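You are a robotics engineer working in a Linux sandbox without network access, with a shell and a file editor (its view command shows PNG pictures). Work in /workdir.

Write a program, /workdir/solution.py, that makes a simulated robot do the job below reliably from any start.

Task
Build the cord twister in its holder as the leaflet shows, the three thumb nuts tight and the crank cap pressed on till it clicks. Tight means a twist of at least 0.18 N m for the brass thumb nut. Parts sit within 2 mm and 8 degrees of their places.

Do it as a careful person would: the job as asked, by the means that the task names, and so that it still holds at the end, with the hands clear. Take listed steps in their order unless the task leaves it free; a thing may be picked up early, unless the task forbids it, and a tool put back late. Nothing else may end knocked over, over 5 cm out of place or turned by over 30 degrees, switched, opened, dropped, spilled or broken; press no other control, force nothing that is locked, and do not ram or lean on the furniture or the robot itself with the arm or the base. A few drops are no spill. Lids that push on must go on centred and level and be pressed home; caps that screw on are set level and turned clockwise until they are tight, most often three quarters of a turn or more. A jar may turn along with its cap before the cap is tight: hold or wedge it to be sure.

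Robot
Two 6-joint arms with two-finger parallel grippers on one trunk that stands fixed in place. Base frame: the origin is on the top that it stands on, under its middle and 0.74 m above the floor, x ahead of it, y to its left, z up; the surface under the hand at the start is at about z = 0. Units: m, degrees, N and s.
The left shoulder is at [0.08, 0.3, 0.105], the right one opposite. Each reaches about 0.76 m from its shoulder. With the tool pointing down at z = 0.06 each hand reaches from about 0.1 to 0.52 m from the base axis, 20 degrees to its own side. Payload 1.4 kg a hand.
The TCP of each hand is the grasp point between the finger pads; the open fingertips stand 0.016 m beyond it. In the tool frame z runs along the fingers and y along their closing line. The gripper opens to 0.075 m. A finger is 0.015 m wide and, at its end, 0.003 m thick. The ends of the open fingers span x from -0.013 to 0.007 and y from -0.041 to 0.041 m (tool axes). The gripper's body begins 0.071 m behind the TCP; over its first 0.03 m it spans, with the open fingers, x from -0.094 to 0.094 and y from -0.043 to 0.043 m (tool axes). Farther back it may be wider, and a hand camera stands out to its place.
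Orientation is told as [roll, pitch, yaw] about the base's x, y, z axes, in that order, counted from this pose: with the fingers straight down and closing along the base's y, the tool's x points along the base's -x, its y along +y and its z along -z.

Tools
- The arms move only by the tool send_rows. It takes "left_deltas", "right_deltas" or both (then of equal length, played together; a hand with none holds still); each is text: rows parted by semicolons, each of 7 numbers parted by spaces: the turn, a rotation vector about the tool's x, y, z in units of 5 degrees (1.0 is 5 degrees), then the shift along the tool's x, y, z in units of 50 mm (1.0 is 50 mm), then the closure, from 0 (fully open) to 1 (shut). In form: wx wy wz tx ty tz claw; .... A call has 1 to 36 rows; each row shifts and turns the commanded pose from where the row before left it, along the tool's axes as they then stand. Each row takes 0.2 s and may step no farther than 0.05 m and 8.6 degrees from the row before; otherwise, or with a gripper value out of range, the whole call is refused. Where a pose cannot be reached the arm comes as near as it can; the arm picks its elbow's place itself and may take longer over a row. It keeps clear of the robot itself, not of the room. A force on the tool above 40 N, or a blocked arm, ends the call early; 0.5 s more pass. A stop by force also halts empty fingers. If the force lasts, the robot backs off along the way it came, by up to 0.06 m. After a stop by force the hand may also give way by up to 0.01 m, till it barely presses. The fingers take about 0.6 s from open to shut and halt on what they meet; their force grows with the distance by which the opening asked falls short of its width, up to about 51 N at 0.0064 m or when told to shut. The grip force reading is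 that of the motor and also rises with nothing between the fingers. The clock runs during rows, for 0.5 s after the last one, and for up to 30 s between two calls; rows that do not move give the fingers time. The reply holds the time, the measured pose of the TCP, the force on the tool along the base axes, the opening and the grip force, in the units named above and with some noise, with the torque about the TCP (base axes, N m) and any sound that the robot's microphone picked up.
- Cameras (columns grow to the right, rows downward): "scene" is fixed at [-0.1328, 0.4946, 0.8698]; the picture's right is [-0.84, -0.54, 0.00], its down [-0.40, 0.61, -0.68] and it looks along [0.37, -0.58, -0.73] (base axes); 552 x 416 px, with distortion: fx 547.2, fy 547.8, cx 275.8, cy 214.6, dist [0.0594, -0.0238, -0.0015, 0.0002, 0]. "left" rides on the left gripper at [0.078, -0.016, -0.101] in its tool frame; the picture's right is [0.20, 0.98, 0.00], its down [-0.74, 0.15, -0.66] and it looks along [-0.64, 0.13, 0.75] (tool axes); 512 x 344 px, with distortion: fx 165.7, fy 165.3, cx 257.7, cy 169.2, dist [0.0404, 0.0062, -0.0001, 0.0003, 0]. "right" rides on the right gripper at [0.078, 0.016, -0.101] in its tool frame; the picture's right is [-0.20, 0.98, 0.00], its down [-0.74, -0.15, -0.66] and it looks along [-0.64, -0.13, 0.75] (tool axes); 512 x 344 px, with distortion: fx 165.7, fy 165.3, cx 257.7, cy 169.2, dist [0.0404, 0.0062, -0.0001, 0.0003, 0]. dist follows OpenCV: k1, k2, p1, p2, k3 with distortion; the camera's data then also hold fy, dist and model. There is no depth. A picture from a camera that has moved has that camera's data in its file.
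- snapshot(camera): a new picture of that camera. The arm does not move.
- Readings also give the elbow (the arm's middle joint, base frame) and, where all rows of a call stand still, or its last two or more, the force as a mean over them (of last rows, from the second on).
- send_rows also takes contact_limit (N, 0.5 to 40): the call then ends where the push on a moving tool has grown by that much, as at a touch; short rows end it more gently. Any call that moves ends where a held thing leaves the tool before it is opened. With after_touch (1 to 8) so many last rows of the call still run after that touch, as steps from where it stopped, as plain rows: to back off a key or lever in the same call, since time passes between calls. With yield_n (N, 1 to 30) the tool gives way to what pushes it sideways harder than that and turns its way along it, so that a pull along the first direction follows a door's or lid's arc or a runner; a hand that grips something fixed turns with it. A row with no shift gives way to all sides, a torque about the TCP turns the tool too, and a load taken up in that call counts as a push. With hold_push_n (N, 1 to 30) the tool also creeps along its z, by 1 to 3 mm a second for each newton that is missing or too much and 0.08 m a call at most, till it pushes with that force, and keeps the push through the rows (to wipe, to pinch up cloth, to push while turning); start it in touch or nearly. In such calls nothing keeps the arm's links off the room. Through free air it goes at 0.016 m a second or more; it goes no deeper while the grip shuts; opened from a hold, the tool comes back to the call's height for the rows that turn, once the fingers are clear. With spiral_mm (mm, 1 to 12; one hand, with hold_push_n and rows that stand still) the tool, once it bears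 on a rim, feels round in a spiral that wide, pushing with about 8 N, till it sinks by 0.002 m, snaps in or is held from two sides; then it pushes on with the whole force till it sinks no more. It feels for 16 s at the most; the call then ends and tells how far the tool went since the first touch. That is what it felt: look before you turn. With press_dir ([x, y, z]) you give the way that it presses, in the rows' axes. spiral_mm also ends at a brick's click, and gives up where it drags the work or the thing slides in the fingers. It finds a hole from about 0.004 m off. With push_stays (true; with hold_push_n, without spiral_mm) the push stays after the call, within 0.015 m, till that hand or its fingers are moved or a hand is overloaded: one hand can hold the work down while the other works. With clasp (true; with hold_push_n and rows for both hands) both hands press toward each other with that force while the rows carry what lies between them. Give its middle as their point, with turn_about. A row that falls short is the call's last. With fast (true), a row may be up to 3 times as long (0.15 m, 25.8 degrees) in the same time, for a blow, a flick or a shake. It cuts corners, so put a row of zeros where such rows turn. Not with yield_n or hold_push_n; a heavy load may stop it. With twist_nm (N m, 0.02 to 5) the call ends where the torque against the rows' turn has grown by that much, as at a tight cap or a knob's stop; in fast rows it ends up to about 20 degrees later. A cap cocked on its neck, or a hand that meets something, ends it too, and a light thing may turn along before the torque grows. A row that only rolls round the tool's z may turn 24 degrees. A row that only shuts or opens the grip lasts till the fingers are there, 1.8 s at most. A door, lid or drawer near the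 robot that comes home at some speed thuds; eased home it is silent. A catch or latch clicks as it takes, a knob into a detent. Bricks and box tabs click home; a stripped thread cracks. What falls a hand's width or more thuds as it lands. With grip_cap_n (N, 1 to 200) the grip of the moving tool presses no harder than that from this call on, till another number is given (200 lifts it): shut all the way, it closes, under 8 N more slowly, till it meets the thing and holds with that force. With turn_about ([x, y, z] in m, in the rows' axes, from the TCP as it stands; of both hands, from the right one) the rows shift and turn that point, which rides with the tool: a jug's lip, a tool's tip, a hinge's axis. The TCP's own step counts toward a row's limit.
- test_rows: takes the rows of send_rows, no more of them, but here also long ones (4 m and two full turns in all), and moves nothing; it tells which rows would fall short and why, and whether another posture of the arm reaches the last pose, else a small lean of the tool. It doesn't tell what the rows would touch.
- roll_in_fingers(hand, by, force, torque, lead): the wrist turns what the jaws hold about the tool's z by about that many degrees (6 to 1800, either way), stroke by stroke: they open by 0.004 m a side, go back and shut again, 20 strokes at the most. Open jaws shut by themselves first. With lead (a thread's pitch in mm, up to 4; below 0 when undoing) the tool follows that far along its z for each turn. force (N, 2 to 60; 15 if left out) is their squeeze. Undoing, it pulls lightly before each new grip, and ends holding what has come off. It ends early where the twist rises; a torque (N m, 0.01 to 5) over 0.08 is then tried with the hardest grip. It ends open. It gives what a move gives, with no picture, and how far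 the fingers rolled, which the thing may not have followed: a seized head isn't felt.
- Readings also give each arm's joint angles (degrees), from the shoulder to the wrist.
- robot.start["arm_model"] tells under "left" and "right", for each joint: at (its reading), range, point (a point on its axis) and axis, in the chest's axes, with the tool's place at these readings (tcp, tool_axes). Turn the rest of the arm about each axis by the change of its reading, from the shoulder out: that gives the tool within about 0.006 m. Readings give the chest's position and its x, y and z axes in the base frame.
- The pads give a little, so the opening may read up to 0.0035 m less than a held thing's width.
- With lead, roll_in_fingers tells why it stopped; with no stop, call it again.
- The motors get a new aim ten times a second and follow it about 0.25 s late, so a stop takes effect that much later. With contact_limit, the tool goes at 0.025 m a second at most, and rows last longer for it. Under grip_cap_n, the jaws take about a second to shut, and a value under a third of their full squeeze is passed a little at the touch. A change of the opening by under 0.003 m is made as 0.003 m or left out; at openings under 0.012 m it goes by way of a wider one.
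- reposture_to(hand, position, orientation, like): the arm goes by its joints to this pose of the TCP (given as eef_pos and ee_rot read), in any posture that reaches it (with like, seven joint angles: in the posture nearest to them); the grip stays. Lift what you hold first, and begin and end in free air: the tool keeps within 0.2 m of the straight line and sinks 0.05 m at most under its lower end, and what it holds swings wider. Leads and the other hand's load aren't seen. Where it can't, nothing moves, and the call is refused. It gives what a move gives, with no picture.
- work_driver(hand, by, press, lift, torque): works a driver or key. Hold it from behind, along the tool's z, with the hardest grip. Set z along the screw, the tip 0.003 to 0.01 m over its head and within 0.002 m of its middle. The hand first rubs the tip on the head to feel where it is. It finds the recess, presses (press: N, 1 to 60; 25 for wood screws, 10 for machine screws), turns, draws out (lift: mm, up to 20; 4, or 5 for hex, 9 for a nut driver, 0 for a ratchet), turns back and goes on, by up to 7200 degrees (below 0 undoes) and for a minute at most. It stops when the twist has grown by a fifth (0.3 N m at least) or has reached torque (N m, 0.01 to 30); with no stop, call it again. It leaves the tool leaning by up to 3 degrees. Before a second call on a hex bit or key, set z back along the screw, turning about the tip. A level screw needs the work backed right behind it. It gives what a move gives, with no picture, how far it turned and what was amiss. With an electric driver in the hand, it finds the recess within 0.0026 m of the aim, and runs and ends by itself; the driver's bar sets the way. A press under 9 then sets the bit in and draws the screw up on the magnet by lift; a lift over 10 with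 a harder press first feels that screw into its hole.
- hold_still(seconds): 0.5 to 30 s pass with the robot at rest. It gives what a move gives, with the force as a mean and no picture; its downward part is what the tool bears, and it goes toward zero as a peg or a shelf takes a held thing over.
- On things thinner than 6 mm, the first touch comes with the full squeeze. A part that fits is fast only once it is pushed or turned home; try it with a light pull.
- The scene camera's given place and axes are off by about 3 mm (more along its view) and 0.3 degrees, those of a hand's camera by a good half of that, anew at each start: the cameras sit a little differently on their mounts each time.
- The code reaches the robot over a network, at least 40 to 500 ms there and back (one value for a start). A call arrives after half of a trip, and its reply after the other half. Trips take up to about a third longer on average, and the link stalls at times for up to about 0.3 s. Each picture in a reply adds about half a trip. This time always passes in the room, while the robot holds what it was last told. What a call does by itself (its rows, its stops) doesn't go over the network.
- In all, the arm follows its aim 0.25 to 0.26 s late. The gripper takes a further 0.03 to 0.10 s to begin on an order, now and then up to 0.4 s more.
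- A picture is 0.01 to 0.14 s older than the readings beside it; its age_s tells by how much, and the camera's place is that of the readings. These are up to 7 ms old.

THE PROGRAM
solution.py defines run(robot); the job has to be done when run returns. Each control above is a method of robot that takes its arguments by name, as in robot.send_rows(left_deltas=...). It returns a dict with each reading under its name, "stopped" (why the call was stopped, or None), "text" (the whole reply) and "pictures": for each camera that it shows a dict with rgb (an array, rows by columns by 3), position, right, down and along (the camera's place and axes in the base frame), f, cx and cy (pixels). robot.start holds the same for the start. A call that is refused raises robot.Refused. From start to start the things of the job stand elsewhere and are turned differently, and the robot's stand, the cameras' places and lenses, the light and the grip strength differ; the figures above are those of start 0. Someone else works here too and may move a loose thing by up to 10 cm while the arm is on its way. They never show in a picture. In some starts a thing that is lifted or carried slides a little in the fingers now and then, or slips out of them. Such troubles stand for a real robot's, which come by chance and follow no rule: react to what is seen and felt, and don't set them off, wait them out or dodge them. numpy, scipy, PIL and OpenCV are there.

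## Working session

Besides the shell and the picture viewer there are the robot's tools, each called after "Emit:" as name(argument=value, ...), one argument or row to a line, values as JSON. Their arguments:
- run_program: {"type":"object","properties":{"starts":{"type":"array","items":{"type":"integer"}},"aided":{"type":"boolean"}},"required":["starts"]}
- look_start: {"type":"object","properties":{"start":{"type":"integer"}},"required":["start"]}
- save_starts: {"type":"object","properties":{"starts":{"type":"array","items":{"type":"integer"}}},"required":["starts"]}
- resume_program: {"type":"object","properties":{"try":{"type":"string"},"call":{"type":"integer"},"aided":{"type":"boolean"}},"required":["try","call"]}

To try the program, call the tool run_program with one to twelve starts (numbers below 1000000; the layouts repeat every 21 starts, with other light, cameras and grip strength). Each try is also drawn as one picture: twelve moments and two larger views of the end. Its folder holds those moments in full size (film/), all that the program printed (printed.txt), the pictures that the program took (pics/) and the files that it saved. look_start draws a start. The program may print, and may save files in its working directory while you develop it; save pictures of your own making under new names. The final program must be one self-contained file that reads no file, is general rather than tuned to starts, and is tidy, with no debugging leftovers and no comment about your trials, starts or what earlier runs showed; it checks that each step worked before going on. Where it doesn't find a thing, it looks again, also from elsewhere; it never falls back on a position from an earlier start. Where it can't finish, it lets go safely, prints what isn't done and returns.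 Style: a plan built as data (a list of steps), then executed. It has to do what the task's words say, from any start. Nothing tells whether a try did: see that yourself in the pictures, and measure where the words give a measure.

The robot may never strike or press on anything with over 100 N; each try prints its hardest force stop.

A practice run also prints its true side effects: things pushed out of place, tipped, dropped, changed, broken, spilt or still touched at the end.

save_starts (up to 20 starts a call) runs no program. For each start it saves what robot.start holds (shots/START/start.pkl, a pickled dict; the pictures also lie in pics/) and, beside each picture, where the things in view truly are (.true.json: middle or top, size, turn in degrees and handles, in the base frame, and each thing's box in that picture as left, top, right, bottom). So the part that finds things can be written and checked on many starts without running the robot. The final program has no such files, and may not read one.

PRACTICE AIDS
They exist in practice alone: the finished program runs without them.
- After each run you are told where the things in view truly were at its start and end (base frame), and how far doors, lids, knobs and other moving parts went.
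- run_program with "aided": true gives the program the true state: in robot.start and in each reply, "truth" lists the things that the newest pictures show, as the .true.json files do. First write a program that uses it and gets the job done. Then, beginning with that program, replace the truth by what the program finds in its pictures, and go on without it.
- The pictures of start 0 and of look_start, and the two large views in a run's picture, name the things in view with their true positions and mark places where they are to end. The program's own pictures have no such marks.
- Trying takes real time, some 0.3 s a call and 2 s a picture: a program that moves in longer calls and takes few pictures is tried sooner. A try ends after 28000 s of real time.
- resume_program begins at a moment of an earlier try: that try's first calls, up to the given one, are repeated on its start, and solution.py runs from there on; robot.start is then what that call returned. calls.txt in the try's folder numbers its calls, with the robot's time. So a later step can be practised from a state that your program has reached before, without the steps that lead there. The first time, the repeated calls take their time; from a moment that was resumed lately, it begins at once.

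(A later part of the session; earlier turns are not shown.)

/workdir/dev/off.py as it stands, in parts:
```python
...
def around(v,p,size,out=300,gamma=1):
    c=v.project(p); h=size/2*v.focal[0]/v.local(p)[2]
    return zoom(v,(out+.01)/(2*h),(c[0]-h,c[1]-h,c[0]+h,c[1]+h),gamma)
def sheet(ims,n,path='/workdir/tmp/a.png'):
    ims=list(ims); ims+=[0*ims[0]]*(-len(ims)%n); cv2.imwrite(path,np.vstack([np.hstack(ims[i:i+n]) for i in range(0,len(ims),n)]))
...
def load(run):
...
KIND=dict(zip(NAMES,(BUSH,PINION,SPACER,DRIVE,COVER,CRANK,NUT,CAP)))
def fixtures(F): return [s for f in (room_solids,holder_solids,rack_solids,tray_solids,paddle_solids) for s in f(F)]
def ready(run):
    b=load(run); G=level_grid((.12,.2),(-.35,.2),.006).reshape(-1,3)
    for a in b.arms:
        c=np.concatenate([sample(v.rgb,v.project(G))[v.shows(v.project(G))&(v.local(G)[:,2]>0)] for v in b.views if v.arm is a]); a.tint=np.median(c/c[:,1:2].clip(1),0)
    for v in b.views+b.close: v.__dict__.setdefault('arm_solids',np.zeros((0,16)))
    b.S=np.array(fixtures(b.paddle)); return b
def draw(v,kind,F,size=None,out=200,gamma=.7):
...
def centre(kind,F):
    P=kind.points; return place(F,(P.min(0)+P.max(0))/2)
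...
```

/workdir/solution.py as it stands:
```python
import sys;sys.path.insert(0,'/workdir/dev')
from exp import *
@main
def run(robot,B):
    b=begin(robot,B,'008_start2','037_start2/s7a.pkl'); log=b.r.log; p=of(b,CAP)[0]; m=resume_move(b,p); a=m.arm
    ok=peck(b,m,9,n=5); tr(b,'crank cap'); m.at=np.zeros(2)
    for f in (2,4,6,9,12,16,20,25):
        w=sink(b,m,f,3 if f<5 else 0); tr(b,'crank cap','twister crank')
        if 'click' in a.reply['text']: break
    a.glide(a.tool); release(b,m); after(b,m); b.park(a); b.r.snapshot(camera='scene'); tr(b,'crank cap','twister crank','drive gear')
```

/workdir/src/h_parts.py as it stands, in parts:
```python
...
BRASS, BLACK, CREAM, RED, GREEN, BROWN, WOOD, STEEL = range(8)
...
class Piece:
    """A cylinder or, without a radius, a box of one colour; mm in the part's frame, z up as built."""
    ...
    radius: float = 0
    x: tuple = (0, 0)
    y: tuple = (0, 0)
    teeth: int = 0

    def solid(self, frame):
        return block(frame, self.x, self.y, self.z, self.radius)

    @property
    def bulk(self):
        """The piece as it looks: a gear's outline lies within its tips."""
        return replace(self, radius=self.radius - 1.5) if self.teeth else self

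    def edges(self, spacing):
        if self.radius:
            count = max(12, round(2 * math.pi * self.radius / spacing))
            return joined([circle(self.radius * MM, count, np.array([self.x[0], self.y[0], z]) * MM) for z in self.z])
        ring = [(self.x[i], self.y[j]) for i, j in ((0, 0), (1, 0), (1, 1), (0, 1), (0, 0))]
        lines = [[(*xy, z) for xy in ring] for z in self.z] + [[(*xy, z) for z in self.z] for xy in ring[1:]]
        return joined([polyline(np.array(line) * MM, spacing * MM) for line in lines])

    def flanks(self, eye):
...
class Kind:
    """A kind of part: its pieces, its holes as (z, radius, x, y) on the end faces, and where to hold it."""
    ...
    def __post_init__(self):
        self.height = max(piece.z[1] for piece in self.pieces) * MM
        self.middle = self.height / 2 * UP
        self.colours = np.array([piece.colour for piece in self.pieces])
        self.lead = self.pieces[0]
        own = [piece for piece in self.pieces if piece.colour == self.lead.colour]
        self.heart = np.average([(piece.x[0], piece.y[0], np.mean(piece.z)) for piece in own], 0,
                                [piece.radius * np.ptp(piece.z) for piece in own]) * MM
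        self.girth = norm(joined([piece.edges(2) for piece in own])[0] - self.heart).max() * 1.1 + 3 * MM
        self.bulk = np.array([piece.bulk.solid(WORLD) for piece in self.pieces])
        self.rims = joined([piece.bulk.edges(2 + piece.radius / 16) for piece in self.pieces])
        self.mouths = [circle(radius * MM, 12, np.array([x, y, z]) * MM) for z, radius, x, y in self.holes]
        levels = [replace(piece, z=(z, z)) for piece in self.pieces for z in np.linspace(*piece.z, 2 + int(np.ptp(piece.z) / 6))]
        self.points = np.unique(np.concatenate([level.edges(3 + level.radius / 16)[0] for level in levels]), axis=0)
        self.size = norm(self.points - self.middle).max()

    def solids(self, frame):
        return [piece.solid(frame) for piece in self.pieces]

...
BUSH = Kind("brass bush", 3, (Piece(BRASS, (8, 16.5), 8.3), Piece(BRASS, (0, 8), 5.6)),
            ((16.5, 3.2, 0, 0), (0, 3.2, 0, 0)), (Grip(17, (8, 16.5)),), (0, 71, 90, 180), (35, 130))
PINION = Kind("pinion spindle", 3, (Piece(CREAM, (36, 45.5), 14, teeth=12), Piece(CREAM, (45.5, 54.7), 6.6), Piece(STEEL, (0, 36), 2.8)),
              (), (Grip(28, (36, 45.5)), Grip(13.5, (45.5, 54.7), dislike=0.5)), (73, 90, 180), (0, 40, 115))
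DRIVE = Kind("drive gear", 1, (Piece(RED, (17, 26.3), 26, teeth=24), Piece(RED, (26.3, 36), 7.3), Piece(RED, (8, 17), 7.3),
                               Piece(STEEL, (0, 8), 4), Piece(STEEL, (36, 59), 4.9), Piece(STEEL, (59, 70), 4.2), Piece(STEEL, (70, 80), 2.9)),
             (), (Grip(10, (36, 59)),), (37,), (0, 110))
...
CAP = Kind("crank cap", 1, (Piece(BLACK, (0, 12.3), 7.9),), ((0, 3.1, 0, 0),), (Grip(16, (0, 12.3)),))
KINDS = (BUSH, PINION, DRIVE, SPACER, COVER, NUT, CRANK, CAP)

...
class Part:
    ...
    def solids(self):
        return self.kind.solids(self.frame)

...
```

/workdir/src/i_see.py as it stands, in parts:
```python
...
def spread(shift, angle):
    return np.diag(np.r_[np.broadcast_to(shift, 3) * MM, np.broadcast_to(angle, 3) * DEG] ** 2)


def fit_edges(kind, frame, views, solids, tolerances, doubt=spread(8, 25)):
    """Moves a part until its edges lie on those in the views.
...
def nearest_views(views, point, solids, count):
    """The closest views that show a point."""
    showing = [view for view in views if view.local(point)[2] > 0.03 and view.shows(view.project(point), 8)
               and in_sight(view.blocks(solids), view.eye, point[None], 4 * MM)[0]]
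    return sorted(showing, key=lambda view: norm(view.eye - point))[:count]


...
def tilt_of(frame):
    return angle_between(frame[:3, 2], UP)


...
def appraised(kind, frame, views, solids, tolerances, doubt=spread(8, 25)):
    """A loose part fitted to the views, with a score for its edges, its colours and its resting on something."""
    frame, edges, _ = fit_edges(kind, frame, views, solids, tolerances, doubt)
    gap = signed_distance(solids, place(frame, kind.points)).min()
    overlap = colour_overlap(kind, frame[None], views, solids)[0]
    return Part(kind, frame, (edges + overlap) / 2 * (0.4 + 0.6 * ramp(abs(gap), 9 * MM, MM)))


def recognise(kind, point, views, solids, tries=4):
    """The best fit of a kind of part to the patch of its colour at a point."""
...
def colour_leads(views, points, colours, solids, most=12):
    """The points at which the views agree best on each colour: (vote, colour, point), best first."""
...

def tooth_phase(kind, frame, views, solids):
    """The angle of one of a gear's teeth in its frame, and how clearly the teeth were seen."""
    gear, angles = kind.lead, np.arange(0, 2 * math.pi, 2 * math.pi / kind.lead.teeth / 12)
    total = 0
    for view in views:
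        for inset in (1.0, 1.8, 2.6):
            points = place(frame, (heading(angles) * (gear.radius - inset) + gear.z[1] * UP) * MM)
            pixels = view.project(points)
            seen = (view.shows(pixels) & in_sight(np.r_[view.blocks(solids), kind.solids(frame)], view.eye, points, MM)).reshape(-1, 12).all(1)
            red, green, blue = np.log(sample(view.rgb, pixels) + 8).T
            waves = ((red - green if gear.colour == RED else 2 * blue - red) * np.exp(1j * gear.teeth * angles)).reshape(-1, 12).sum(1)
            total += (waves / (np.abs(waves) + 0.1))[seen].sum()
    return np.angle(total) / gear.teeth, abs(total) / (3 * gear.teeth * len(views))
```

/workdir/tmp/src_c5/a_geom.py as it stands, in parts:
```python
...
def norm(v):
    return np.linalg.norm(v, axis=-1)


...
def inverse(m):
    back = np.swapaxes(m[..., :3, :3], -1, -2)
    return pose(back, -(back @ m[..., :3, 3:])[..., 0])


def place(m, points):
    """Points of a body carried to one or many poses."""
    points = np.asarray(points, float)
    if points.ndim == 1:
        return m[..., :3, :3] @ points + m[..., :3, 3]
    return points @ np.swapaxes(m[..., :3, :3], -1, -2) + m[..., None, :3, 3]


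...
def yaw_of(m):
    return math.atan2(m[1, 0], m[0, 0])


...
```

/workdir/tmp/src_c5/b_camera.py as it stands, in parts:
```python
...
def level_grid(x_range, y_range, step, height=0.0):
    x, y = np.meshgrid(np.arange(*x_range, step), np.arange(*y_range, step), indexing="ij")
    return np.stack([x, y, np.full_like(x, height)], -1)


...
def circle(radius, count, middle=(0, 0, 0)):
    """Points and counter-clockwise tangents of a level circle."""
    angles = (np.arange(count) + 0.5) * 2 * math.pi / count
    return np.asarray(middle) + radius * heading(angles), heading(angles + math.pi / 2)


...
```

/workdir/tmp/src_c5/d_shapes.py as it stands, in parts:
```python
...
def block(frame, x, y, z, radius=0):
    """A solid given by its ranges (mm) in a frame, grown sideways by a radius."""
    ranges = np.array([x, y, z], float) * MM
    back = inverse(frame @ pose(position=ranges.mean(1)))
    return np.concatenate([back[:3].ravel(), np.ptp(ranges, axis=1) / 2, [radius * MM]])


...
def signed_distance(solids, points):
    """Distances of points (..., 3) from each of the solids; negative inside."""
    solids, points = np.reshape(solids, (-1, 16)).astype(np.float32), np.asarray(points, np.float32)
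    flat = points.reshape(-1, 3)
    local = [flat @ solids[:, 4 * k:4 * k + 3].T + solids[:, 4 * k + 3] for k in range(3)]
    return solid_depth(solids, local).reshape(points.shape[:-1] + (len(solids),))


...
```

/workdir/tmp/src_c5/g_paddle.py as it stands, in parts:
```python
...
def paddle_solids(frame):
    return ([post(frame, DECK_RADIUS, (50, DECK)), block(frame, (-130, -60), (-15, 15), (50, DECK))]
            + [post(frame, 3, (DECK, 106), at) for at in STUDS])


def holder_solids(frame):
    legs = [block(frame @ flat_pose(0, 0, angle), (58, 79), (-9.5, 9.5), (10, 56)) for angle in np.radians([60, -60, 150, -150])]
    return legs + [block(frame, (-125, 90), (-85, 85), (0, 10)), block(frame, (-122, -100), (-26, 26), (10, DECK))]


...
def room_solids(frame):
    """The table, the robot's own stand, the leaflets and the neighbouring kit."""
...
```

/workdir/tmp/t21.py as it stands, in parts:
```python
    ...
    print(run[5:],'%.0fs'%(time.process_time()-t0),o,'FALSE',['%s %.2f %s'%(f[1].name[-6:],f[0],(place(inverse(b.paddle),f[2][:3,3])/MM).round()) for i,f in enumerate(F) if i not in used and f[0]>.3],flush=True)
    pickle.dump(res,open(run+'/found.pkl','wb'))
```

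```bash
cd /workdir; export OMP_NUM_THREADS=1 OPENBLAS_NUM_THREADS=1; python - <<'P'
s=open('src/h_parts.py').read()
s=s.replace('''        self.heart = np.average([(piece.x[0], piece.y[0], np.mean(piece.z)) for piece in own], 0,
                                [piece.radius * np.ptp(piece.z) for piece in own]) * MM
''','''        self.heart = np.average([np.mean([piece.x, piece.y, piece.z], 1) for piece in own], 0,
                                [piece.span * np.ptp(piece.z) for piece in own]) * MM
''')
s=s.replace('''    @property
    def bulk(self):''','''    @property
    def span(self):
        return self.radius + min(np.ptp(self.x), np.ptp(self.y)) / 2

    @property
    def bulk(self):''')
s=s.replace("edges(2 + piece.radius / 16)","edges(2 + piece.span / 16)").replace("edges(3 + level.radius / 16)","edges(3 + level.span / 16)")
s=s.replace('''KINDS = (BUSH''','''RACK = Kind("rack", 1, (Piece(WOOD, (0, 4), x=(-120, 145), y=(115, 275)), Piece(WOOD, (0, 14), x=(-120, -65), y=(115, 275)),
                        Piece(WOOD, (0, 44), x=(-10, 40), y=(115, 275)), Piece(WOOD, (0, 14), x=(88, 132), y=(173, 217))))
TRAY = Kind("tray", 1, (Piece(WOOD, (0, 8), x=(-120, 165), y=(-275, -115)), *(Piece(WOOD, (8, 20), 2.5, (-45, -45), (y, y)) for y in (-140, -195, -250))))
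PLATE = Kind("holder", 1, (Piece(STEEL, (0, 10), x=(-125, 90), y=(-85, 85)),))
KINDS = (BUSH''')
open('src/h_parts.py','w').write(s)
P
cat > tmp/t46.py <<'P'
import sys;sys.path.insert(0,'dev')
from exp import *
import glob
for run in sorted(glob.glob('runs/00[78]_*'))[int(sys.argv[1])::2]:
    b=ready(run); t0=time.process_time(); o=[]; F={}
    S=np.array(holder_solids(b.paddle)+paddle_solids(b.paddle))
    for k in (RACK,TRAY,PLATE):
        V=nearest_views(b.views,place(b.paddle,k.heart+.06*UP),S,12)
        f,sc,_=fit_edges(k,b.paddle,V,S if k is not PLATE else np.array(paddle_solids(b.paddle)+holder_solids(b.paddle)[:4]+holder_solids(b.paddle)[5:]+RACK.solids(F['rack'])),(8,8,6,4,3,2,1.5,1)[4*(k is PLATE):],spread((20,20,.05),(.05,.05,8))); F[k.name]=f
        d=place(inverse(b.paddle)@f,k.heart)-k.heart; o.append('%s %.2f (%.1f %.1f %.1f)'%(k.name,sc,d[0]/MM,d[1]/MM,(yaw_of(f)-yaw_of(b.paddle))/DEG))
    pickle.dump(F,open(run+'/boards.pkl','wb'))
    print(run[5:],'%.0fs'%(time.process_time()-t0),*o,[(t['name'][:7],t['yaw']) for t in b.truth if 'board' in t['name'] or 'paddle' in t['name'] or 'holder' in t['name']],flush=True)
P
python tmp/t46.py 0 > tmp/o0.txt 2>&1 & python tmp/t46.py 1 > tmp/o1.txt 2>&1; wait; cat tmp/o0.txt tmp/o1.txt
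```

```text
007_start0 1s rack 0.49 (-0.6 0.2 0.1) tray 0.48 (-22.9 -2.1 -6.8) holder 0.41 (0.6 -0.1 0.1) [('twister', -90.0), ('cover b', -97.0)]
007_start3 1s rack 0.46 (1.5 1.4 -0.1) tray 0.46 (2.5 -1.2 -0.2) holder 0.42 (-0.0 0.1 -0.0) [('twister', -90.0), ('spindle', -90.0)]
007_start6 2s rack 0.54 (-0.5 -0.3 0.1) tray 0.54 (0.1 -0.1 0.0) holder 0.36 (-0.6 0.2 -0.0) [('cover b', -90.0), ('twister', -90.0), ('spindle', -90.0)]
008_start10 2s rack 0.49 (-2.0 -7.1 -1.3) tray 0.45 (-7.4 -5.9 5.6) holder 0.37 (-0.2 -0.1 -0.0) [('cover b', -84.0), ('twister', -90.0), ('spindle', -91.0)]
008_start12 2s rack 0.51 (-0.7 0.3 0.2) tray 0.50 (0.3 0.2 0.1) holder 0.36 (-0.2 0.2 0.1) [('cover b', -90.0), ('twister', -90.0), ('spindle', -90.0)]
008_start14 1s rack 0.51 (-0.6 0.1 0.1) tray 0.52 (0.3 -0.4 0.0) holder 0.39 (0.1 -0.1 0.0) []
008_start3 1s rack 0.55 (-0.5 -0.3 -0.0) tray 0.50 (-0.4 -0.2 -0.0) holder 0.38 (-0.4 -0.0 -0.1) [('twister', -90.0), ('spindle', -90.0)]
007_start1 1s rack 0.49 (-0.5 -0.0 0.1) tray 0.50 (-0.1 1.4 -0.0) holder 0.37 (-0.1 0.1 0.1) [('twister', -90.0), ('cover b', -90.0)]
007_start4 1s rack 0.50 (-0.6 -0.0 0.1) tray 0.50 (0.2 0.8 0.0) holder 0.35 (0.3 -0.2 0.0) [('twister', -90.0), ('spindle', -90.0), ('cover b', -90.0)]
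007_start7 1s rack 0.53 (-0.2 -0.2 0.1) tray 0.50 (0.1 0.0 0.0) holder 0.37 (-0.2 -0.1 -0.0) []
008_start11 1s rack 0.56 (-2.2 1.0 0.3) tray 0.55 (-2.6 2.9 0.1) holder 0.38 (-0.4 0.4 0.2) [('cover b', -90.0), ('twister', -90.0), ('spindle', -90.0)]
008_start13 1s rack 0.58 (14.4 -4.6 -2.5) tray 0.51 (0.2 0.2 0.1) holder 0.36 (-0.3 0.0 0.0) [('twister', -90.0), ('spindle', -93.0), ('cover b', -90.0)]
008_start2 1s rack 0.54 (12.4 -9.8 1.3) tray 0.53 (0.4 1.2 0.2) holder 0.41 (-0.1 -0.0 0.1) []
008_start9 1s rack 0.55 (-0.5 0.2 0.2) tray 0.57 (-4.5 -15.6 2.9) holder 0.38 (-0.1 0.1 0.0) [('cover b', -87.0), ('twister', -90.0), ('spindle', -90.0)]
```

```bash
cd /workdir; export OMP_NUM_THREADS=1 OPENBLAS_NUM_THREADS=1; python - <<'P'
s=open('src/i_see.py').read()
s=s.replace('''    gap = signed_distance(solids, place(frame, kind.points)).min()
    overlap''','''    gaps = signed_distance(solids, place(frame, kind.points)).min(1)
    gap = gaps.min()
    if kind in (BUSH, PINION, DRIVE) and tilt_of(frame) < 15 * DEG:
        gap = min(abs(gap), abs(gaps[kind.points[:, 2] >= kind.stem].min()))
    overlap''')
s=s.replace('''def tooth_phase''','''def lying_places(frame, solids, supports):
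    """A grid of the points at which the heart of a loose part may be."""
    grid = place(frame, level_grid((-0.29, 0.2), (-0.37, 0.355), 4 * MM)).reshape(-1, 3)
    layers = (grid + height * MM * UP for height in range(6, 125, 6))
    near = (layer[signed_distance(supports, layer).min(1) < 31 * MM] for layer in layers)
    return np.concatenate([layer[signed_distance(solids, layer).min(1) > 3 * MM] for layer in near])


def tooth_phase''')
open('src/i_see.py','w').write(s)
s=open('src/h_parts.py').read()
s=s.replace("        self.middle = ","        self.stem = min(piece.z[1] for piece in self.pieces) * MM\n        self.middle = ")
open('src/h_parts.py','w').write(s)
s=open('dev/off.py').read()
s=s.replace("    b.S=np.array(fixtures(b.paddle)); return b","""    F=pickle.load(open(run+'/boards.pkl','rb')); b.sup=np.array(RACK.solids(F['rack'])+TRAY.solids(F['tray'])+holder_solids(b.paddle)+paddle_solids(b.paddle)+[block(WORLD,(-200,900),(-900,900),(-100,0))])
    b.S=np.r_[b.sup[:-1],room_solids(b.paddle)]; return b""")
open('dev/off.py','w').write(s)
P
cat > tmp/t47.py <<'P'
import sys;sys.path.insert(0,'dev')
from exp import *
import glob
for run in sorted(glob.glob('runs/00[78]_*'))[int(sys.argv[1])::2]:
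    b=ready(run); t0=time.process_time(); P=lambda p:tuple((place(inverse(b.paddle),p)/MM).round().astype(int).tolist())
    G=lying_places(b.paddle,b.S,b.sup); L=colour_leads(b.views,G,list(range(6)),b.S); T=[(KIND[t['name']],t) for t in b.truth if t['name'] in KIND]; o=[]
    for c in range(6):
        l=[x for x in L if x[1]==c]; tt=[(k,t) for k,t in T if k.lead.colour==c]; hit=set(); s=''
        for v,_,p in l:
            d=[norm(p-t['at'])-norm(k.heart-(k.points.min(0)+k.points.max(0))/2) for k,t in tt]; i=int(np.argmin(d)) if d else None
            if d and d[i]<.012 and i not in hit: hit.add(i); s+=' %d*'%(v*100)
            else: s+=' %d'%(v*100)
            if len(hit)==len(tt) and not s.endswith('*'): break
        o.append('KBCRGW'[c].replace('K','Y').replace('B','K').replace('W','B')+':'+s+''.join(' MISS%s%s'%(k.name[-3:],P(t['at'])) for i,(k,t) in enumerate(tt) if i not in hit))
    print(run[5:].replace('_start',':'),len(T),'%.0fs'%(time.process_time()-t0),*o,flush=True)
P
python tmp/t47.py 0 > tmp/o0.txt 2>&1 & python tmp/t47.py 1 > tmp/o1.txt 2>&1; wait; cat tmp/o0.txt tmp/o1.txt
```

```text
007:0 16 7s Y: 85* 80* 74* 71* 68* 66* 46 K: 79* 64* 60* 60* 52 C: 87* 78* 71 68* 64 R: 83* 38 G: 90 40 34 18 13 12 10 MISSver(78, -175, 18) B: 66* 47
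007:3 16 6s Y: 86* 78* 78* 76* 56* 45 40* 39 K: 69* 64* 61* 47 45* 38 C: 76* 74* 71* 69 R: 81* 22 G: 81 19 18 13 12 10 9 MISSver(68, -302, 15) B: 55* 54
007:6 16 7s Y: 86* 81* 78* 77* 77* 72* 38 K: 72* 71* 41 39 38 36 35 35 34 34* 33 32 MISScer(-13, -38, 24) C: 90* 88* 77 76 76 75* 67 R: 83* 28 G: 92* 33 B: 67* 48
008:10 16 7s Y: 87* 81* 80* 77* 73* 70* 44 K: 82* 68* 67* 65* 40 C: 88* 81* 80* 73 R: 81* 19 G: 89* 31 B: 81* 53
008:12 16 7s Y: 83* 78* 76* 74* 57* 27 22 21 20 18 17 16 MISSnut(10, -40, 17) K: 81* 72* 71* 71* 46 C: 82* 79* 78 74 74 73* 68 R: 82* 25 G: 90* 35 B: 51* 47
008:14 16 6s Y: 87* 78* 73* 69* 67* 65* 42 K: 76* 74* 64* 63* 41 C: 81* 80 79 79* 77 76* 74 R: 83* 37 G: 85* 40 B: 72* 44
008:3 16 6s Y: 86* 86* 77* 76* 76* 55* 42 K: 76* 68* 68* 50 47 45* 42 C: 84* 81* 78* 68 R: 82* 36 G: 82 36 20 12 11 10 9 MISSver(68, -302, 15) B: 64* 51
007:1 16 7s Y: 84* 83* 78* 76* 76* 75* 40 K: 82* 81* 73* 55* 49 C: 79* 79 77 74* 73* 65 R: 78* 23 G: 84* 39 B: 77* 48
007:4 16 7s Y: 80* 77* 77* 74* 68* 67* 32 K: 79* 64* 61* 52* 48 C: 78* 77* 77* 69 R: 89* 44 G: 89 37 28 16 13 10 8 MISSver(95, -195, 18) B: 63* 59
007:7 16 6s Y: 74* 73* 73* 71* 69* 65* 27 K: 73* 73* 69* 63* 46 C: 81 78 77* 74 73* 72 70* 66 R: 72* 24 G: 92* 38 B: 80* 52
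008:11 16 6s Y: 79* 76* 72* 69* 58* 53 28 27 27 26 23 20 MISSnut(-17, 46, 17) K: 81* 75* 59* 44 38 38 38 36 36 35 34 33 MISScer(-36, 1, 24) C: 87* 82* 78 76* 71 R: 71* 13 G: 91* 20 B: 81* 45
008:13 16 7s Y: 81* 78* 76* 72* 70* 69* 33 K: 73* 69* 68* 67* 43 C: 84* 79* 76 72 72 68* 65 R: 88* 48 G: 90* 30 B: 53* 49
008:2 16 6s Y: 80* 76* 75* 73* 71* 59* 33 K: 83* 73* 65* 58* 49 C: 88* 82* 78 74* 73 R: 78* 25 G: 90* 30 B: 77* 54
008:9 16 7s Y: 86* 84* 81* 59* 59* 58* 37 K: 75* 74* 71* 65* 42 C: 77 75* 74* 64 63 62 56 56 55 54 53 52 MISSdle(230, 284, 10) R: 87* 48 G: 90* 34 B: 81* 47
```

```bash
cd /workdir; export OMP_NUM_THREADS=1 OPENBLAS_NUM_THREADS=1; sed -i 's/level_grid((-0.29, 0.2), (-0.37, 0.355), 4 \* MM)/level_grid((-0.29, 0.3), (-0.37, 0.355), 4 * MM)/' src/i_see.py; cat > tmp/t48.py <<'P'
import sys;sys.path.insert(0,'dev')
from exp import *
ims=[]
for run in ('007_start6','007_start7','008_start14','008_start9','008_start11'):
    b=ready('runs/'+run); P=lambda p:tuple((place(inverse(b.paddle),p)/MM).round().astype(int).tolist())
    G=lying_places(b.paddle,b.S,b.sup); L=colour_leads(b.views,G,[CREAM],b.S,8)+colour_leads(b.views,G,[BLACK],b.S,7)[3:]
    for v,c,p in L:
        V=nearest_views(b.views,p,b.S,1); im=around(V[0],p,.07,125,.8)[0] if V else np.zeros((125,125,3),np.uint8); cv2.putText(im,'%d %s'%(v*100,P(p)),(0,10),0,.33,(0,0,255)); cv2.circle(im,(62,62),1,(0,255,0)); ims.append(im)
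sheet(ims,12)
P
python tmp/t48.py
```

```text
(no output)
```

View /workdir/tmp/a.png

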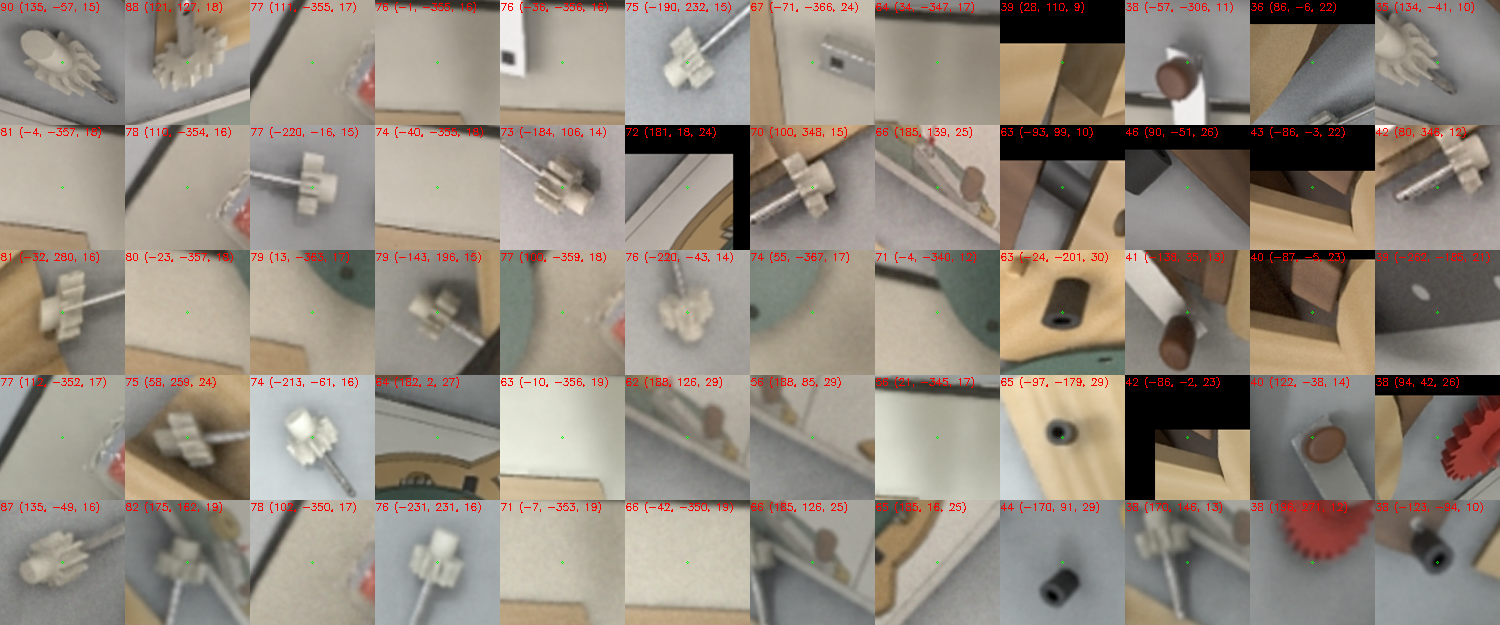

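```bash
cd /workdir; export OMP_NUM_THREADS=1 OPENBLAS_NUM_THREADS=1; cat > tmp/t49.py <<'P'
import sys;sys.path.insert(0,'dev')
from exp import *
import glob
for run in sorted(glob.glob('runs/00[78]_*'))[int(sys.argv[1])::2]:
    b=ready(run); t0=time.process_time(); P=lambda p:tuple((place(inverse(b.paddle),p)/MM).round().astype(int).tolist())
    G=lying_places(b.paddle,b.S,b.sup); L=colour_leads(b.views,G,list(range(6)),b.S); T=[(KIND[t['name']],t) for t in b.truth if t['name'] in KIND]; o=[]; hit={}; false=[]; good=[0]*6; found=[]
    for v,c,p in L:
        ks=[k for k in KINDS if k.lead.colour==c]
        if good[c]>=sum(k.count for k in ks) or v<.25: continue
        S=np.array(list(b.S)+[s for f in found for s in f.solids])
        if signed_distance(S[len(b.S):],p).min(initial=1)<4*MM: continue
        V=nearest_views(b.views,p,S,6)
        if len(V)<2: continue
        r=max((recognise(k,p,V,S) for k in ks),key=lambda r:r.score)
        if r.score>.5: good[c]+=1; found.append(r)
        d,i=min((norm(centre(r.kind,r.frame)-t['at']),i) for i,(k,t) in enumerate(T) if k.lead.colour==c)
        if d<.016 and i not in hit:
            k,t=T[i]; hit[i]=r; tilt=tilt_of(r.frame)/DEG; err=abs(tilt-t['tilt']); err=min(err,abs(180-tilt-t['tilt'])) if k in(SPACER,CAP) else err
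            if r.kind is not k or err>8 or d>.003 or r.score<.5: o.append('%s%s %.2f d%.0f t%d/%d'%(k.name[-3:],'' if r.kind is k else '>'+r.kind.name[-3:],r.score,d*1000,tilt,t['tilt']))
        elif r.score>.3: false.append('%s %.2f'%(r.kind.name[-3:],r.score))
    pickle.dump([(r.kind.name,r.frame,r.score) for r in hit.values()],open(run+'/found.pkl','wb'))
    print(run[5:].replace('_start',':'),'%.0fs'%(time.process_time()-t0),'med %.2f'%np.median([r.score for r in hit.values()]),o,''.join(' MISS%s%s'%(k.name[-3:],P(t['at'])) for i,(k,t) in enumerate(T) if i not in hit),'FALSE',false,flush=True)
P
python tmp/t49.py 0 > tmp/o0.txt 2>&1 & python tmp/t49.py 1 > tmp/o1.txt 2>&1; wait; cat tmp/o0.txt tmp/o1.txt | tr -d "'"
```

```text
007:0 64s med 0.72 [cap 0.76 d2 t0/89]  MISSdle(146, 107, 10) FALSE []
007:3 58s med 0.63 [ear 0.53 d15 t36/0, dle 0.52 d13 t72/73, cer 0.61 d4 t179/0, ush 0.29 d4 t71/0]  FALSE [cer 0.42, nut 0.34, nut 0.76]
007:6 65s med 0.79 [cap 0.36 d5 t90/0]  MISSdle(107, 125, 18) MISScer(-13, -38, 24) FALSE [dle 0.59, cap 0.31, cer 0.31, cer 0.31]
008:10 51s med 0.75 []  FALSE []
008:12 53s med 0.77 []  MISSnut(10, -40, 17) FALSE [nut 0.74]
008:14 53s med 0.76 []  FALSE []
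008:3 50s med 0.78 []  FALSE [cer 0.33]
007:1 50s med 0.76 []  FALSE []
007:4 50s med 0.75 []  FALSE []
007:7 58s med 0.77 []  FALSE [dle 0.33]
008:11 62s med 0.67 [ver 0.76 d4 t0/0, ank 0.58 d3 t0/0, nut 0.74 d4 t0/0, cap 0.66 d7 t0/0, ush 0.47 d2 t22/0, nut 0.62 d3 t29/0]  MISSdle(163, 153, 12) MISScer(-36, 1, 24) FALSE [dle 0.43, cer 0.79, ush 0.59]
008:13 53s med 0.71 []  FALSE []
008:2 49s med 0.78 [dle 0.59 d3 t73/90]  FALSE []
008:9 69s med 0.71 [dle 0.58 d3 t73/90, ush 0.39 d2 t179/0]  FALSE [nut 0.62]
```

```bash
cd /workdir; export OMP_NUM_THREADS=1 OPENBLAS_NUM_THREADS=1; cat > tmp/t50.py <<'P'
import sys;sys.path.insert(0,'dev')
from exp import *
ims=[]
for run,cs in (('008_start9',[BRASS]),('008_start12',[BRASS]),('008_start11',[BRASS,BLACK])):
    b=ready('runs/'+run); P=lambda p:tuple((place(inverse(b.paddle),p)/MM).round().astype(int).tolist())
    print(run,[(t['name'][-4:],P(t['at']),t['tilt']) for t in b.truth if t['name'] in KIND and KIND[t['name']].lead.colour in cs])
    G=lying_places(b.paddle,b.S,b.sup); o=[]
    for c in cs:
      for v,c,p in colour_leads(b.views,G,[c],b.S,6 if c==BRASS else 4):
        V=nearest_views(b.views,p,b.S,6); r=max((recognise(k,p,V,b.S) for k in KINDS if k.lead.colour==c),key=lambda r:r.score); o.append((r.kind.name[-4:],P(centre(r.kind,r.frame)),int(tilt_of(r.frame)/DEG),round(float(r.score),2)))
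    print('   ',o)
    print('   errors',[np.round(a.errors[:12]/np.r_[[DEG]*6,[MM]*3,[DEG]*3],1).tolist() for a in b.arms], b.paddle[:3,3], yaw_of(b.paddle)/DEG)
P
python tmp/t50.py | tr -d "'"; cat runs/008_start11/out.txt | head -20 | cut -c1-200
```

```text
008_start9 [(bush, (-209, 159, 8), 0), (bush, (-39, 153, 12), 0), (bush, (-190, -6, 8), 0), ( nut, (-270, -69, 7), 0), ( nut, (-246, -127, 7), 0), ( nut, (-75, -130, 12), 51)]
    [(bush, (-39, 153, 12), 0, 0.88), ( nut, (-75, -128, 14), 44, 0.71), (bush, (-210, 159, 8), 0, 0.71), ( nut, (-270, -67, 7), 0, 0.71), ( nut, (-246, -125, 7), 0, 0.52), (bush, (-189, -4, 8), 179, 0.39)]
   errors [[0.1, -0.3, 0.4, -2.5, -1.2, -1.8, -7.2, 3.1, 1.3, 0.3, -0.9, 0.2], [-0.2, 0.3, 0.3, 2.2, 1.1, 0.3, 12.0, 2.8, -1.8, 0.2, -1.3, -0.4]] [ 0.35 -0.05  0.  ] 0.0
008_start12 [(bush, (-235, 3, 8), 0), (bush, (-224, 178, 8), 0), (bush, (-33, 97, 8), 0), ( nut, (-80, -232, 15), 0), ( nut, (-166, -245, 7), 0), ( nut, (10, -40, 17), 0)]
    [( nut, (-80, -232, 15), 0, 0.86), (bush, (-225, 178, 8), 0, 0.74), ( nut, (-166, -246, 7), 0, 0.77), (bush, (-33, 97, 8), 0, 0.71), (bush, (-236, 3, 8), 0, 0.58), ( nut, (-80, -232, 15), 0, 0.8)]
   errors [[0.1, 0.5, 0.2, 0.6, -0.4, -2.4, 2.0, -4.9, -1.4, 0.1, -1.2, 0.2], [0.3, -0.3, -0.1, 2.3, -2.8, 2.0, 4.6, 1.2, -4.2, 0.4, -0.9, 0.7]] [ 0.34 -0.11  0.  ] 0.0
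008_start11 [(bush, (-161, 144, 8), 0), (bush, (-171, -162, 8), 0), (acer, (-190, 98, 14), 0), (bush, (-138, 58, 8), 0), (acer, (-116, -80, 24), 0), ( nut, (-17, 46, 17), 0), ( nut, (-220, -33, 7), 0), ( nut, (-190, -233, 7), 0), ( cap, (-46, -313, 7), 0), (acer, (-36, 1, 24), 0)]
    [(bush, (-160, 144, 8), 0, 0.72), ( nut, (-194, -231, 7), 0, 0.74), (bush, (-139, 58, 8), 0, 0.63), ( nut, (-220, -31, 7), 0, 0.52), (bush, (-171, -160, 10), 21, 0.46), ( nut, (-18, 44, 19), 29, 0.62), (acer, (-191, 98, 14), 0, 0.85), (acer, (-116, -78, 24), 179, 0.67), ( cap, (-51, -308, 6), 0, 0.66), (acer, (-190, 98, 14), 0, 0.85)]
   errors [[1.0, 0.5, -1.5, 2.4, 1.5, -2.3, 25.2, -15.5, -6.2, 0.4, -1.1, 2.2], [1.5, -1.2, -0.1, 5.0, -2.4, 0.4, 0.9, -16.9, -7.4, 0.1, -0.4, 3.4]] [ 0.35 -0.05  0.  ] 4.0
  74  152.8 paddle [ 0.35 -0.05  0.  ] 4.0 0.8692331 14.363417332
 116  261.5 spacer no place to look from
 147  352.9 end 53.212669625
```

```bash
cd /workdir
for r in 014 016 029 030 031 034 035 036 037 038; do echo "== $r"; tail -n +3 runs/${r}_start2/solution.py | grep -v '^@main\|^def run'; done | cut -c1-330
```

```text
== 014
    b=begin(robot,B,'008_start2'); log=b.r.log
    for i,j in enumerate((1,0,2)):
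        p=[p for p in b.parts if p.kind is BUSH][j]; m=plan(b,p,i,20*MM); a=m.arm; log(a.side,m.cost,inverse(m.hand)[:3,3]/MM,np.degrees(np.arccos(-m.hand[2,2])))
        fetch(b,m); hover(b,m,18*MM); inhand(b,m)
        if peck(b,m,8):
            for f in (2,8): sink(b,m,f)
        release(b,m); after(b,m)
    b.park(a); save(b,'s1')
== 016
    b=begin(robot,B,'008_start2','014_start2/s1.pkl'); log=b.r.log
    for i,j in enumerate((2,1,0)):
        p=of(b,PINION)[j]; m=ready_move(b,p,i,46*MM); a=m.arm
        fetch(b,m); hover(b,m,46*MM); inhand(b,m)
        if peck(b,m,36,n=14):
            for f,z in ((2,0),): sink(b,m,f,z)
        else: break
        release(b,m); after(b,m)
    b.park(a); save(b,'s2')
    m=ready_move(b,of(b,DRIVE)[0],0,35*MM); a=m.arm
    fetch(b,m); hover(b,m,35*MM); inhand(b,m); save(b,'s2b',(a.side,m.hand,m.goal,m.way_out,m.off,m.doubt))
    if peck(b,m,9,n=3): sink(b,m,2,0)
    for s in (3,6,9,12,15): 
        m.at=np.zeros(2); sink(b,m,2,5,s)
    b.shots.append(draw(b.pics[-1],DRIVE,m.goal,size=.13,out=300))
== 029
    b=begin(robot,B,'008_start2','027_start2/s2c.pkl'); log=b.r.log; p=of(b,DRIVE)[0]; m=resume_move(b,p); a=m.arm; g=m.goal; a.trim=np.array([-.8,-2.7,4.3])*MM; m.at=np.zeros(2)
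    for ph in (4.5,3,1.5,0,-1.5,-3):
        m.goal=g@flat_pose(0,0,(ph-7.5)*DEG)
        for k in range(3):
            a.glide(shifted(m.goal@m.hand,14*MM*UP),rest=1); w=where(b,m,True); a.trim+=.7*([0,0,14]-w[:3])*MM
            if norm(w[:2])<.7: break
        log('ph',ph,w); w=sink(b,m,1.5,9,0,1.5); tr(b,'drive gear','pinion spindle')
        if w[2]<7.5: break
    sink(b,m,2,0); sink(b,m,4,0); release(b,m); after(b,m); tr(b,'drive gear','pinion spindle'); b.park(a); b.r.snapshot(camera='scene'); tr(b,'drive gear'); save(b,'s3')
== 030
    b=begin(robot,B,'008_start2','029_start2/s3.pkl'); log=b.r.log; p=of(b,DRIVE)[0]; p.frame=b.paddle@pose(position=(0,0,.051))
    for i,p in enumerate(of(b,SPACER)):
        m=ready_move(b,p,i,52*MM); fetch(b,m); hover(b,m,56*MM); inhand(b,m)
        if not peck(b,m,47): return
        sink(b,m,2,0,stride=8); release(b,m)
    for a in b.arms: b.park(a)
    b.r.snapshot(camera='scene'); tr(b,'drive gear','spacer'); save(b,'s4')
    p=of(b,COVER)[0]; m=ready_move(b,p,0,55*MM); a=m.arm; fetch(b,m); hover(b,m,62*MM); inhand(b,m); log('sag',where(b,m)-[0,0,62,0,0,0],a.force)
    a.trim=-m.off
    for z in (56,56,52,52):
        a.glide(shifted(m.goal@m.hand,z*MM*UP),rest=1); w=where(b,m,True); a.trim+=.7*([0,0,z]-w[:3])*MM; log(z,w,a.trim/MM); tr(b,'drive gear','gear cover')
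    keep(b,m,'s4b')
== 031
    b=begin(robot,B,'008_start2','030_start2/s4b.pkl'); log=b.r.log; p=of(b,COVER)[0]; m=resume_move(b,p); a=m.arm; a.trim=np.array([.83,1.3,2])*MM; m.at=np.zeros(2)
    for z in (48,45,42,39,36,33,30,26,22,19,16,13,10,6,3,0):
        a.glide(shifted(m.goal@m.hand,z*MM*UP),stride=2*MM,rest=1); w=where(b,m,True); a.trim=a.trim-.4*w[:3]*(1,1,0)*MM; log('z',z,w,a.force,[(round(t['centre'][2]*1000),t['yaw'],t['tilt']) for t in b.r.truth if t['name'] in('drive gear','gear cover')])
        if w[2]-z>6: break
    keep(b,m,'s4c'); log(a.trim/MM)
    if w[2]<5: sink(b,m,3,0); release(b,m); b.park(a); b.r.snapshot(camera='scene'); tr(b,'drive gear','gear cover'); save(b,'s5')
== 034
    b=begin(robot,B,'008_start2','033_start2/s5b.pkl'); log=b.r.log; p=of(b,NUT)[1]; m=resume_move(b,p); a=m.arm; a.trim=np.array([3.5,1.5,0])*MM; m.at=np.zeros(2)
    z=sink(b,m,2,10,0,1.5)[2]; z=sink(b,m,2,7,0,1.5)[2]; log(nt(b,m),pad(b)); m.goal=m.goal@flat_pose(0,0,0); a.trim=np.array([1,0,0])*MM
    for k in range(14):
        s=sweep(b,m,0,-180,z,z-.5,2,twist_nm=.12); w=where(b,m,True); z=w[2]; log('stroke',k,s,w,tq(a),nt(b,m),pad(b))
        if s: keep(b,m,'s5d'); break
        a.glide(at_spin(m,-180,z)); a.set_jaws(34*MM); sweep(b,m,-180,0,z,z); a.set_jaws(0,grip_cap_n=12)
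== 035
    b=begin(robot,B,'008_start2','033_start2/s5b.pkl'); log=b.r.log; p=of(b,NUT)[1]; m=resume_move(b,p); a=m.arm; a.trim=np.array([1,0,0])*MM; m.at=np.zeros(2); a.command=a.read; z=0
    for k in range(5):
        a.set_jaws(36*MM); a.glide(at_spin(m,-180,z)); sweep(b,m,-180,0,z,z); a.set_jaws(0,grip_cap_n=12); tt=[]
        for s0 in range(0,-180,-12):
            s=sweep(b,m,s0,s0-12,z,z,1,step=4,twist_nm=.15); tt.append('%.1f:%.2f'%(wrap(where(b,m)[5]-s0+12,360),tq(a)))
            if s or tq(a)>.15: break
        w=where(b,m,True); log('stroke',k,s,w,*tt,nt(b,m),pad(b))
        if s or tq(a)>.15: break
    keep(b,m,'s5d'); s0=w[5]; a.set_jaws(0,grip_cap_n=200)
    for k in range(1,16):
        a.glide(at_spin(m,s0-1.5*k,z),rest=2); w=where(b,m,True); log(1.5*k,'%.1f'%wrap(s0-w[5],360),tq(a),nt(b,m),pad(b))
== 036
    b=begin(robot,B,'008_start2','035_start2/s5d.pkl'); log=b.r.log; p=of(b,NUT)[1]; m=resume_move(b,p); a=m.arm; a.trim=np.array([1,0,0])*MM; m.at=np.zeros(2); z=0; s0=-34.2; a.command=a.aim(at_spin(m,s0-22.5,z))
    for k in range(1,20):
        a.glide(at_spin(m,s0-22.5-4*k,z),rest=1); log(22.5+4*k,'%.1f'%wrap(s0-where(b,m)[5],360),tq(a))
        if 'crack' in a.reply['text']: break
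== 037
    b=begin(robot,B,'008_start2','031_start2/s5.pkl'); log=b.r.log; p=of(b,CRANK)[0]
    m=ready_move(b,p,0,28*MM,G=b.paddle@flat_pose(0,0,-90*DEG,.110)[None]); a=m.arm; g=m.goal; m.goal=g@flat_pose(0,0,100*DEG)
    fetch(b,m); hover(b,m,32*MM); inhand(b,m); tr(b,'twister crank','drive gear'); keep(b,m,'s6a')
    if not peck(b,m,21): return
    z=sink(b,m,2,11)[2]; tr(b,'twister crank','drive gear'); m.goal=g; b.shots.append(around(b.pics[-1],place(b.paddle,.12*UP),.1,300)[0])
    for s in range(100,0,-20):
        sweep(b,m,s,s-20,z,z,3,step=3); w=where(b,m,True); log(s-20,w); tr(b,'twister crank','drive gear')
    sink(b,m,2,0); sink(b,m,4,0); release(b,m); after(b,m); tr(b,'twister crank','drive gear'); b.park(a); save(b,'s6')
    p=of(b,CAP)[0]; m=ready_move(b,p,0,16*MM); a=m.arm; fetch(b,m); hover(b,m,20*MM); inhand(b,m); tr(b,'crank cap'); keep(b,m,'s7a')
== 038
    b=begin(robot,B,'008_start2','037_start2/s7a.pkl'); log=b.r.log; p=of(b,CAP)[0]; m=resume_move(b,p); a=m.arm
    ok=peck(b,m,9,n=5); tr(b,'crank cap'); m.at=np.zeros(2)
    for f in (2,4,6,9,12,16,20,25):
        w=sink(b,m,f,3 if f<5 else 0); tr(b,'crank cap','twister crank')
        if 'click' in a.reply['text']: break
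    a.glide(a.tool); release(b,m); after(b,m); b.park(a); b.r.snapshot(camera='scene'); tr(b,'crank cap','twister crank','drive gear')
```

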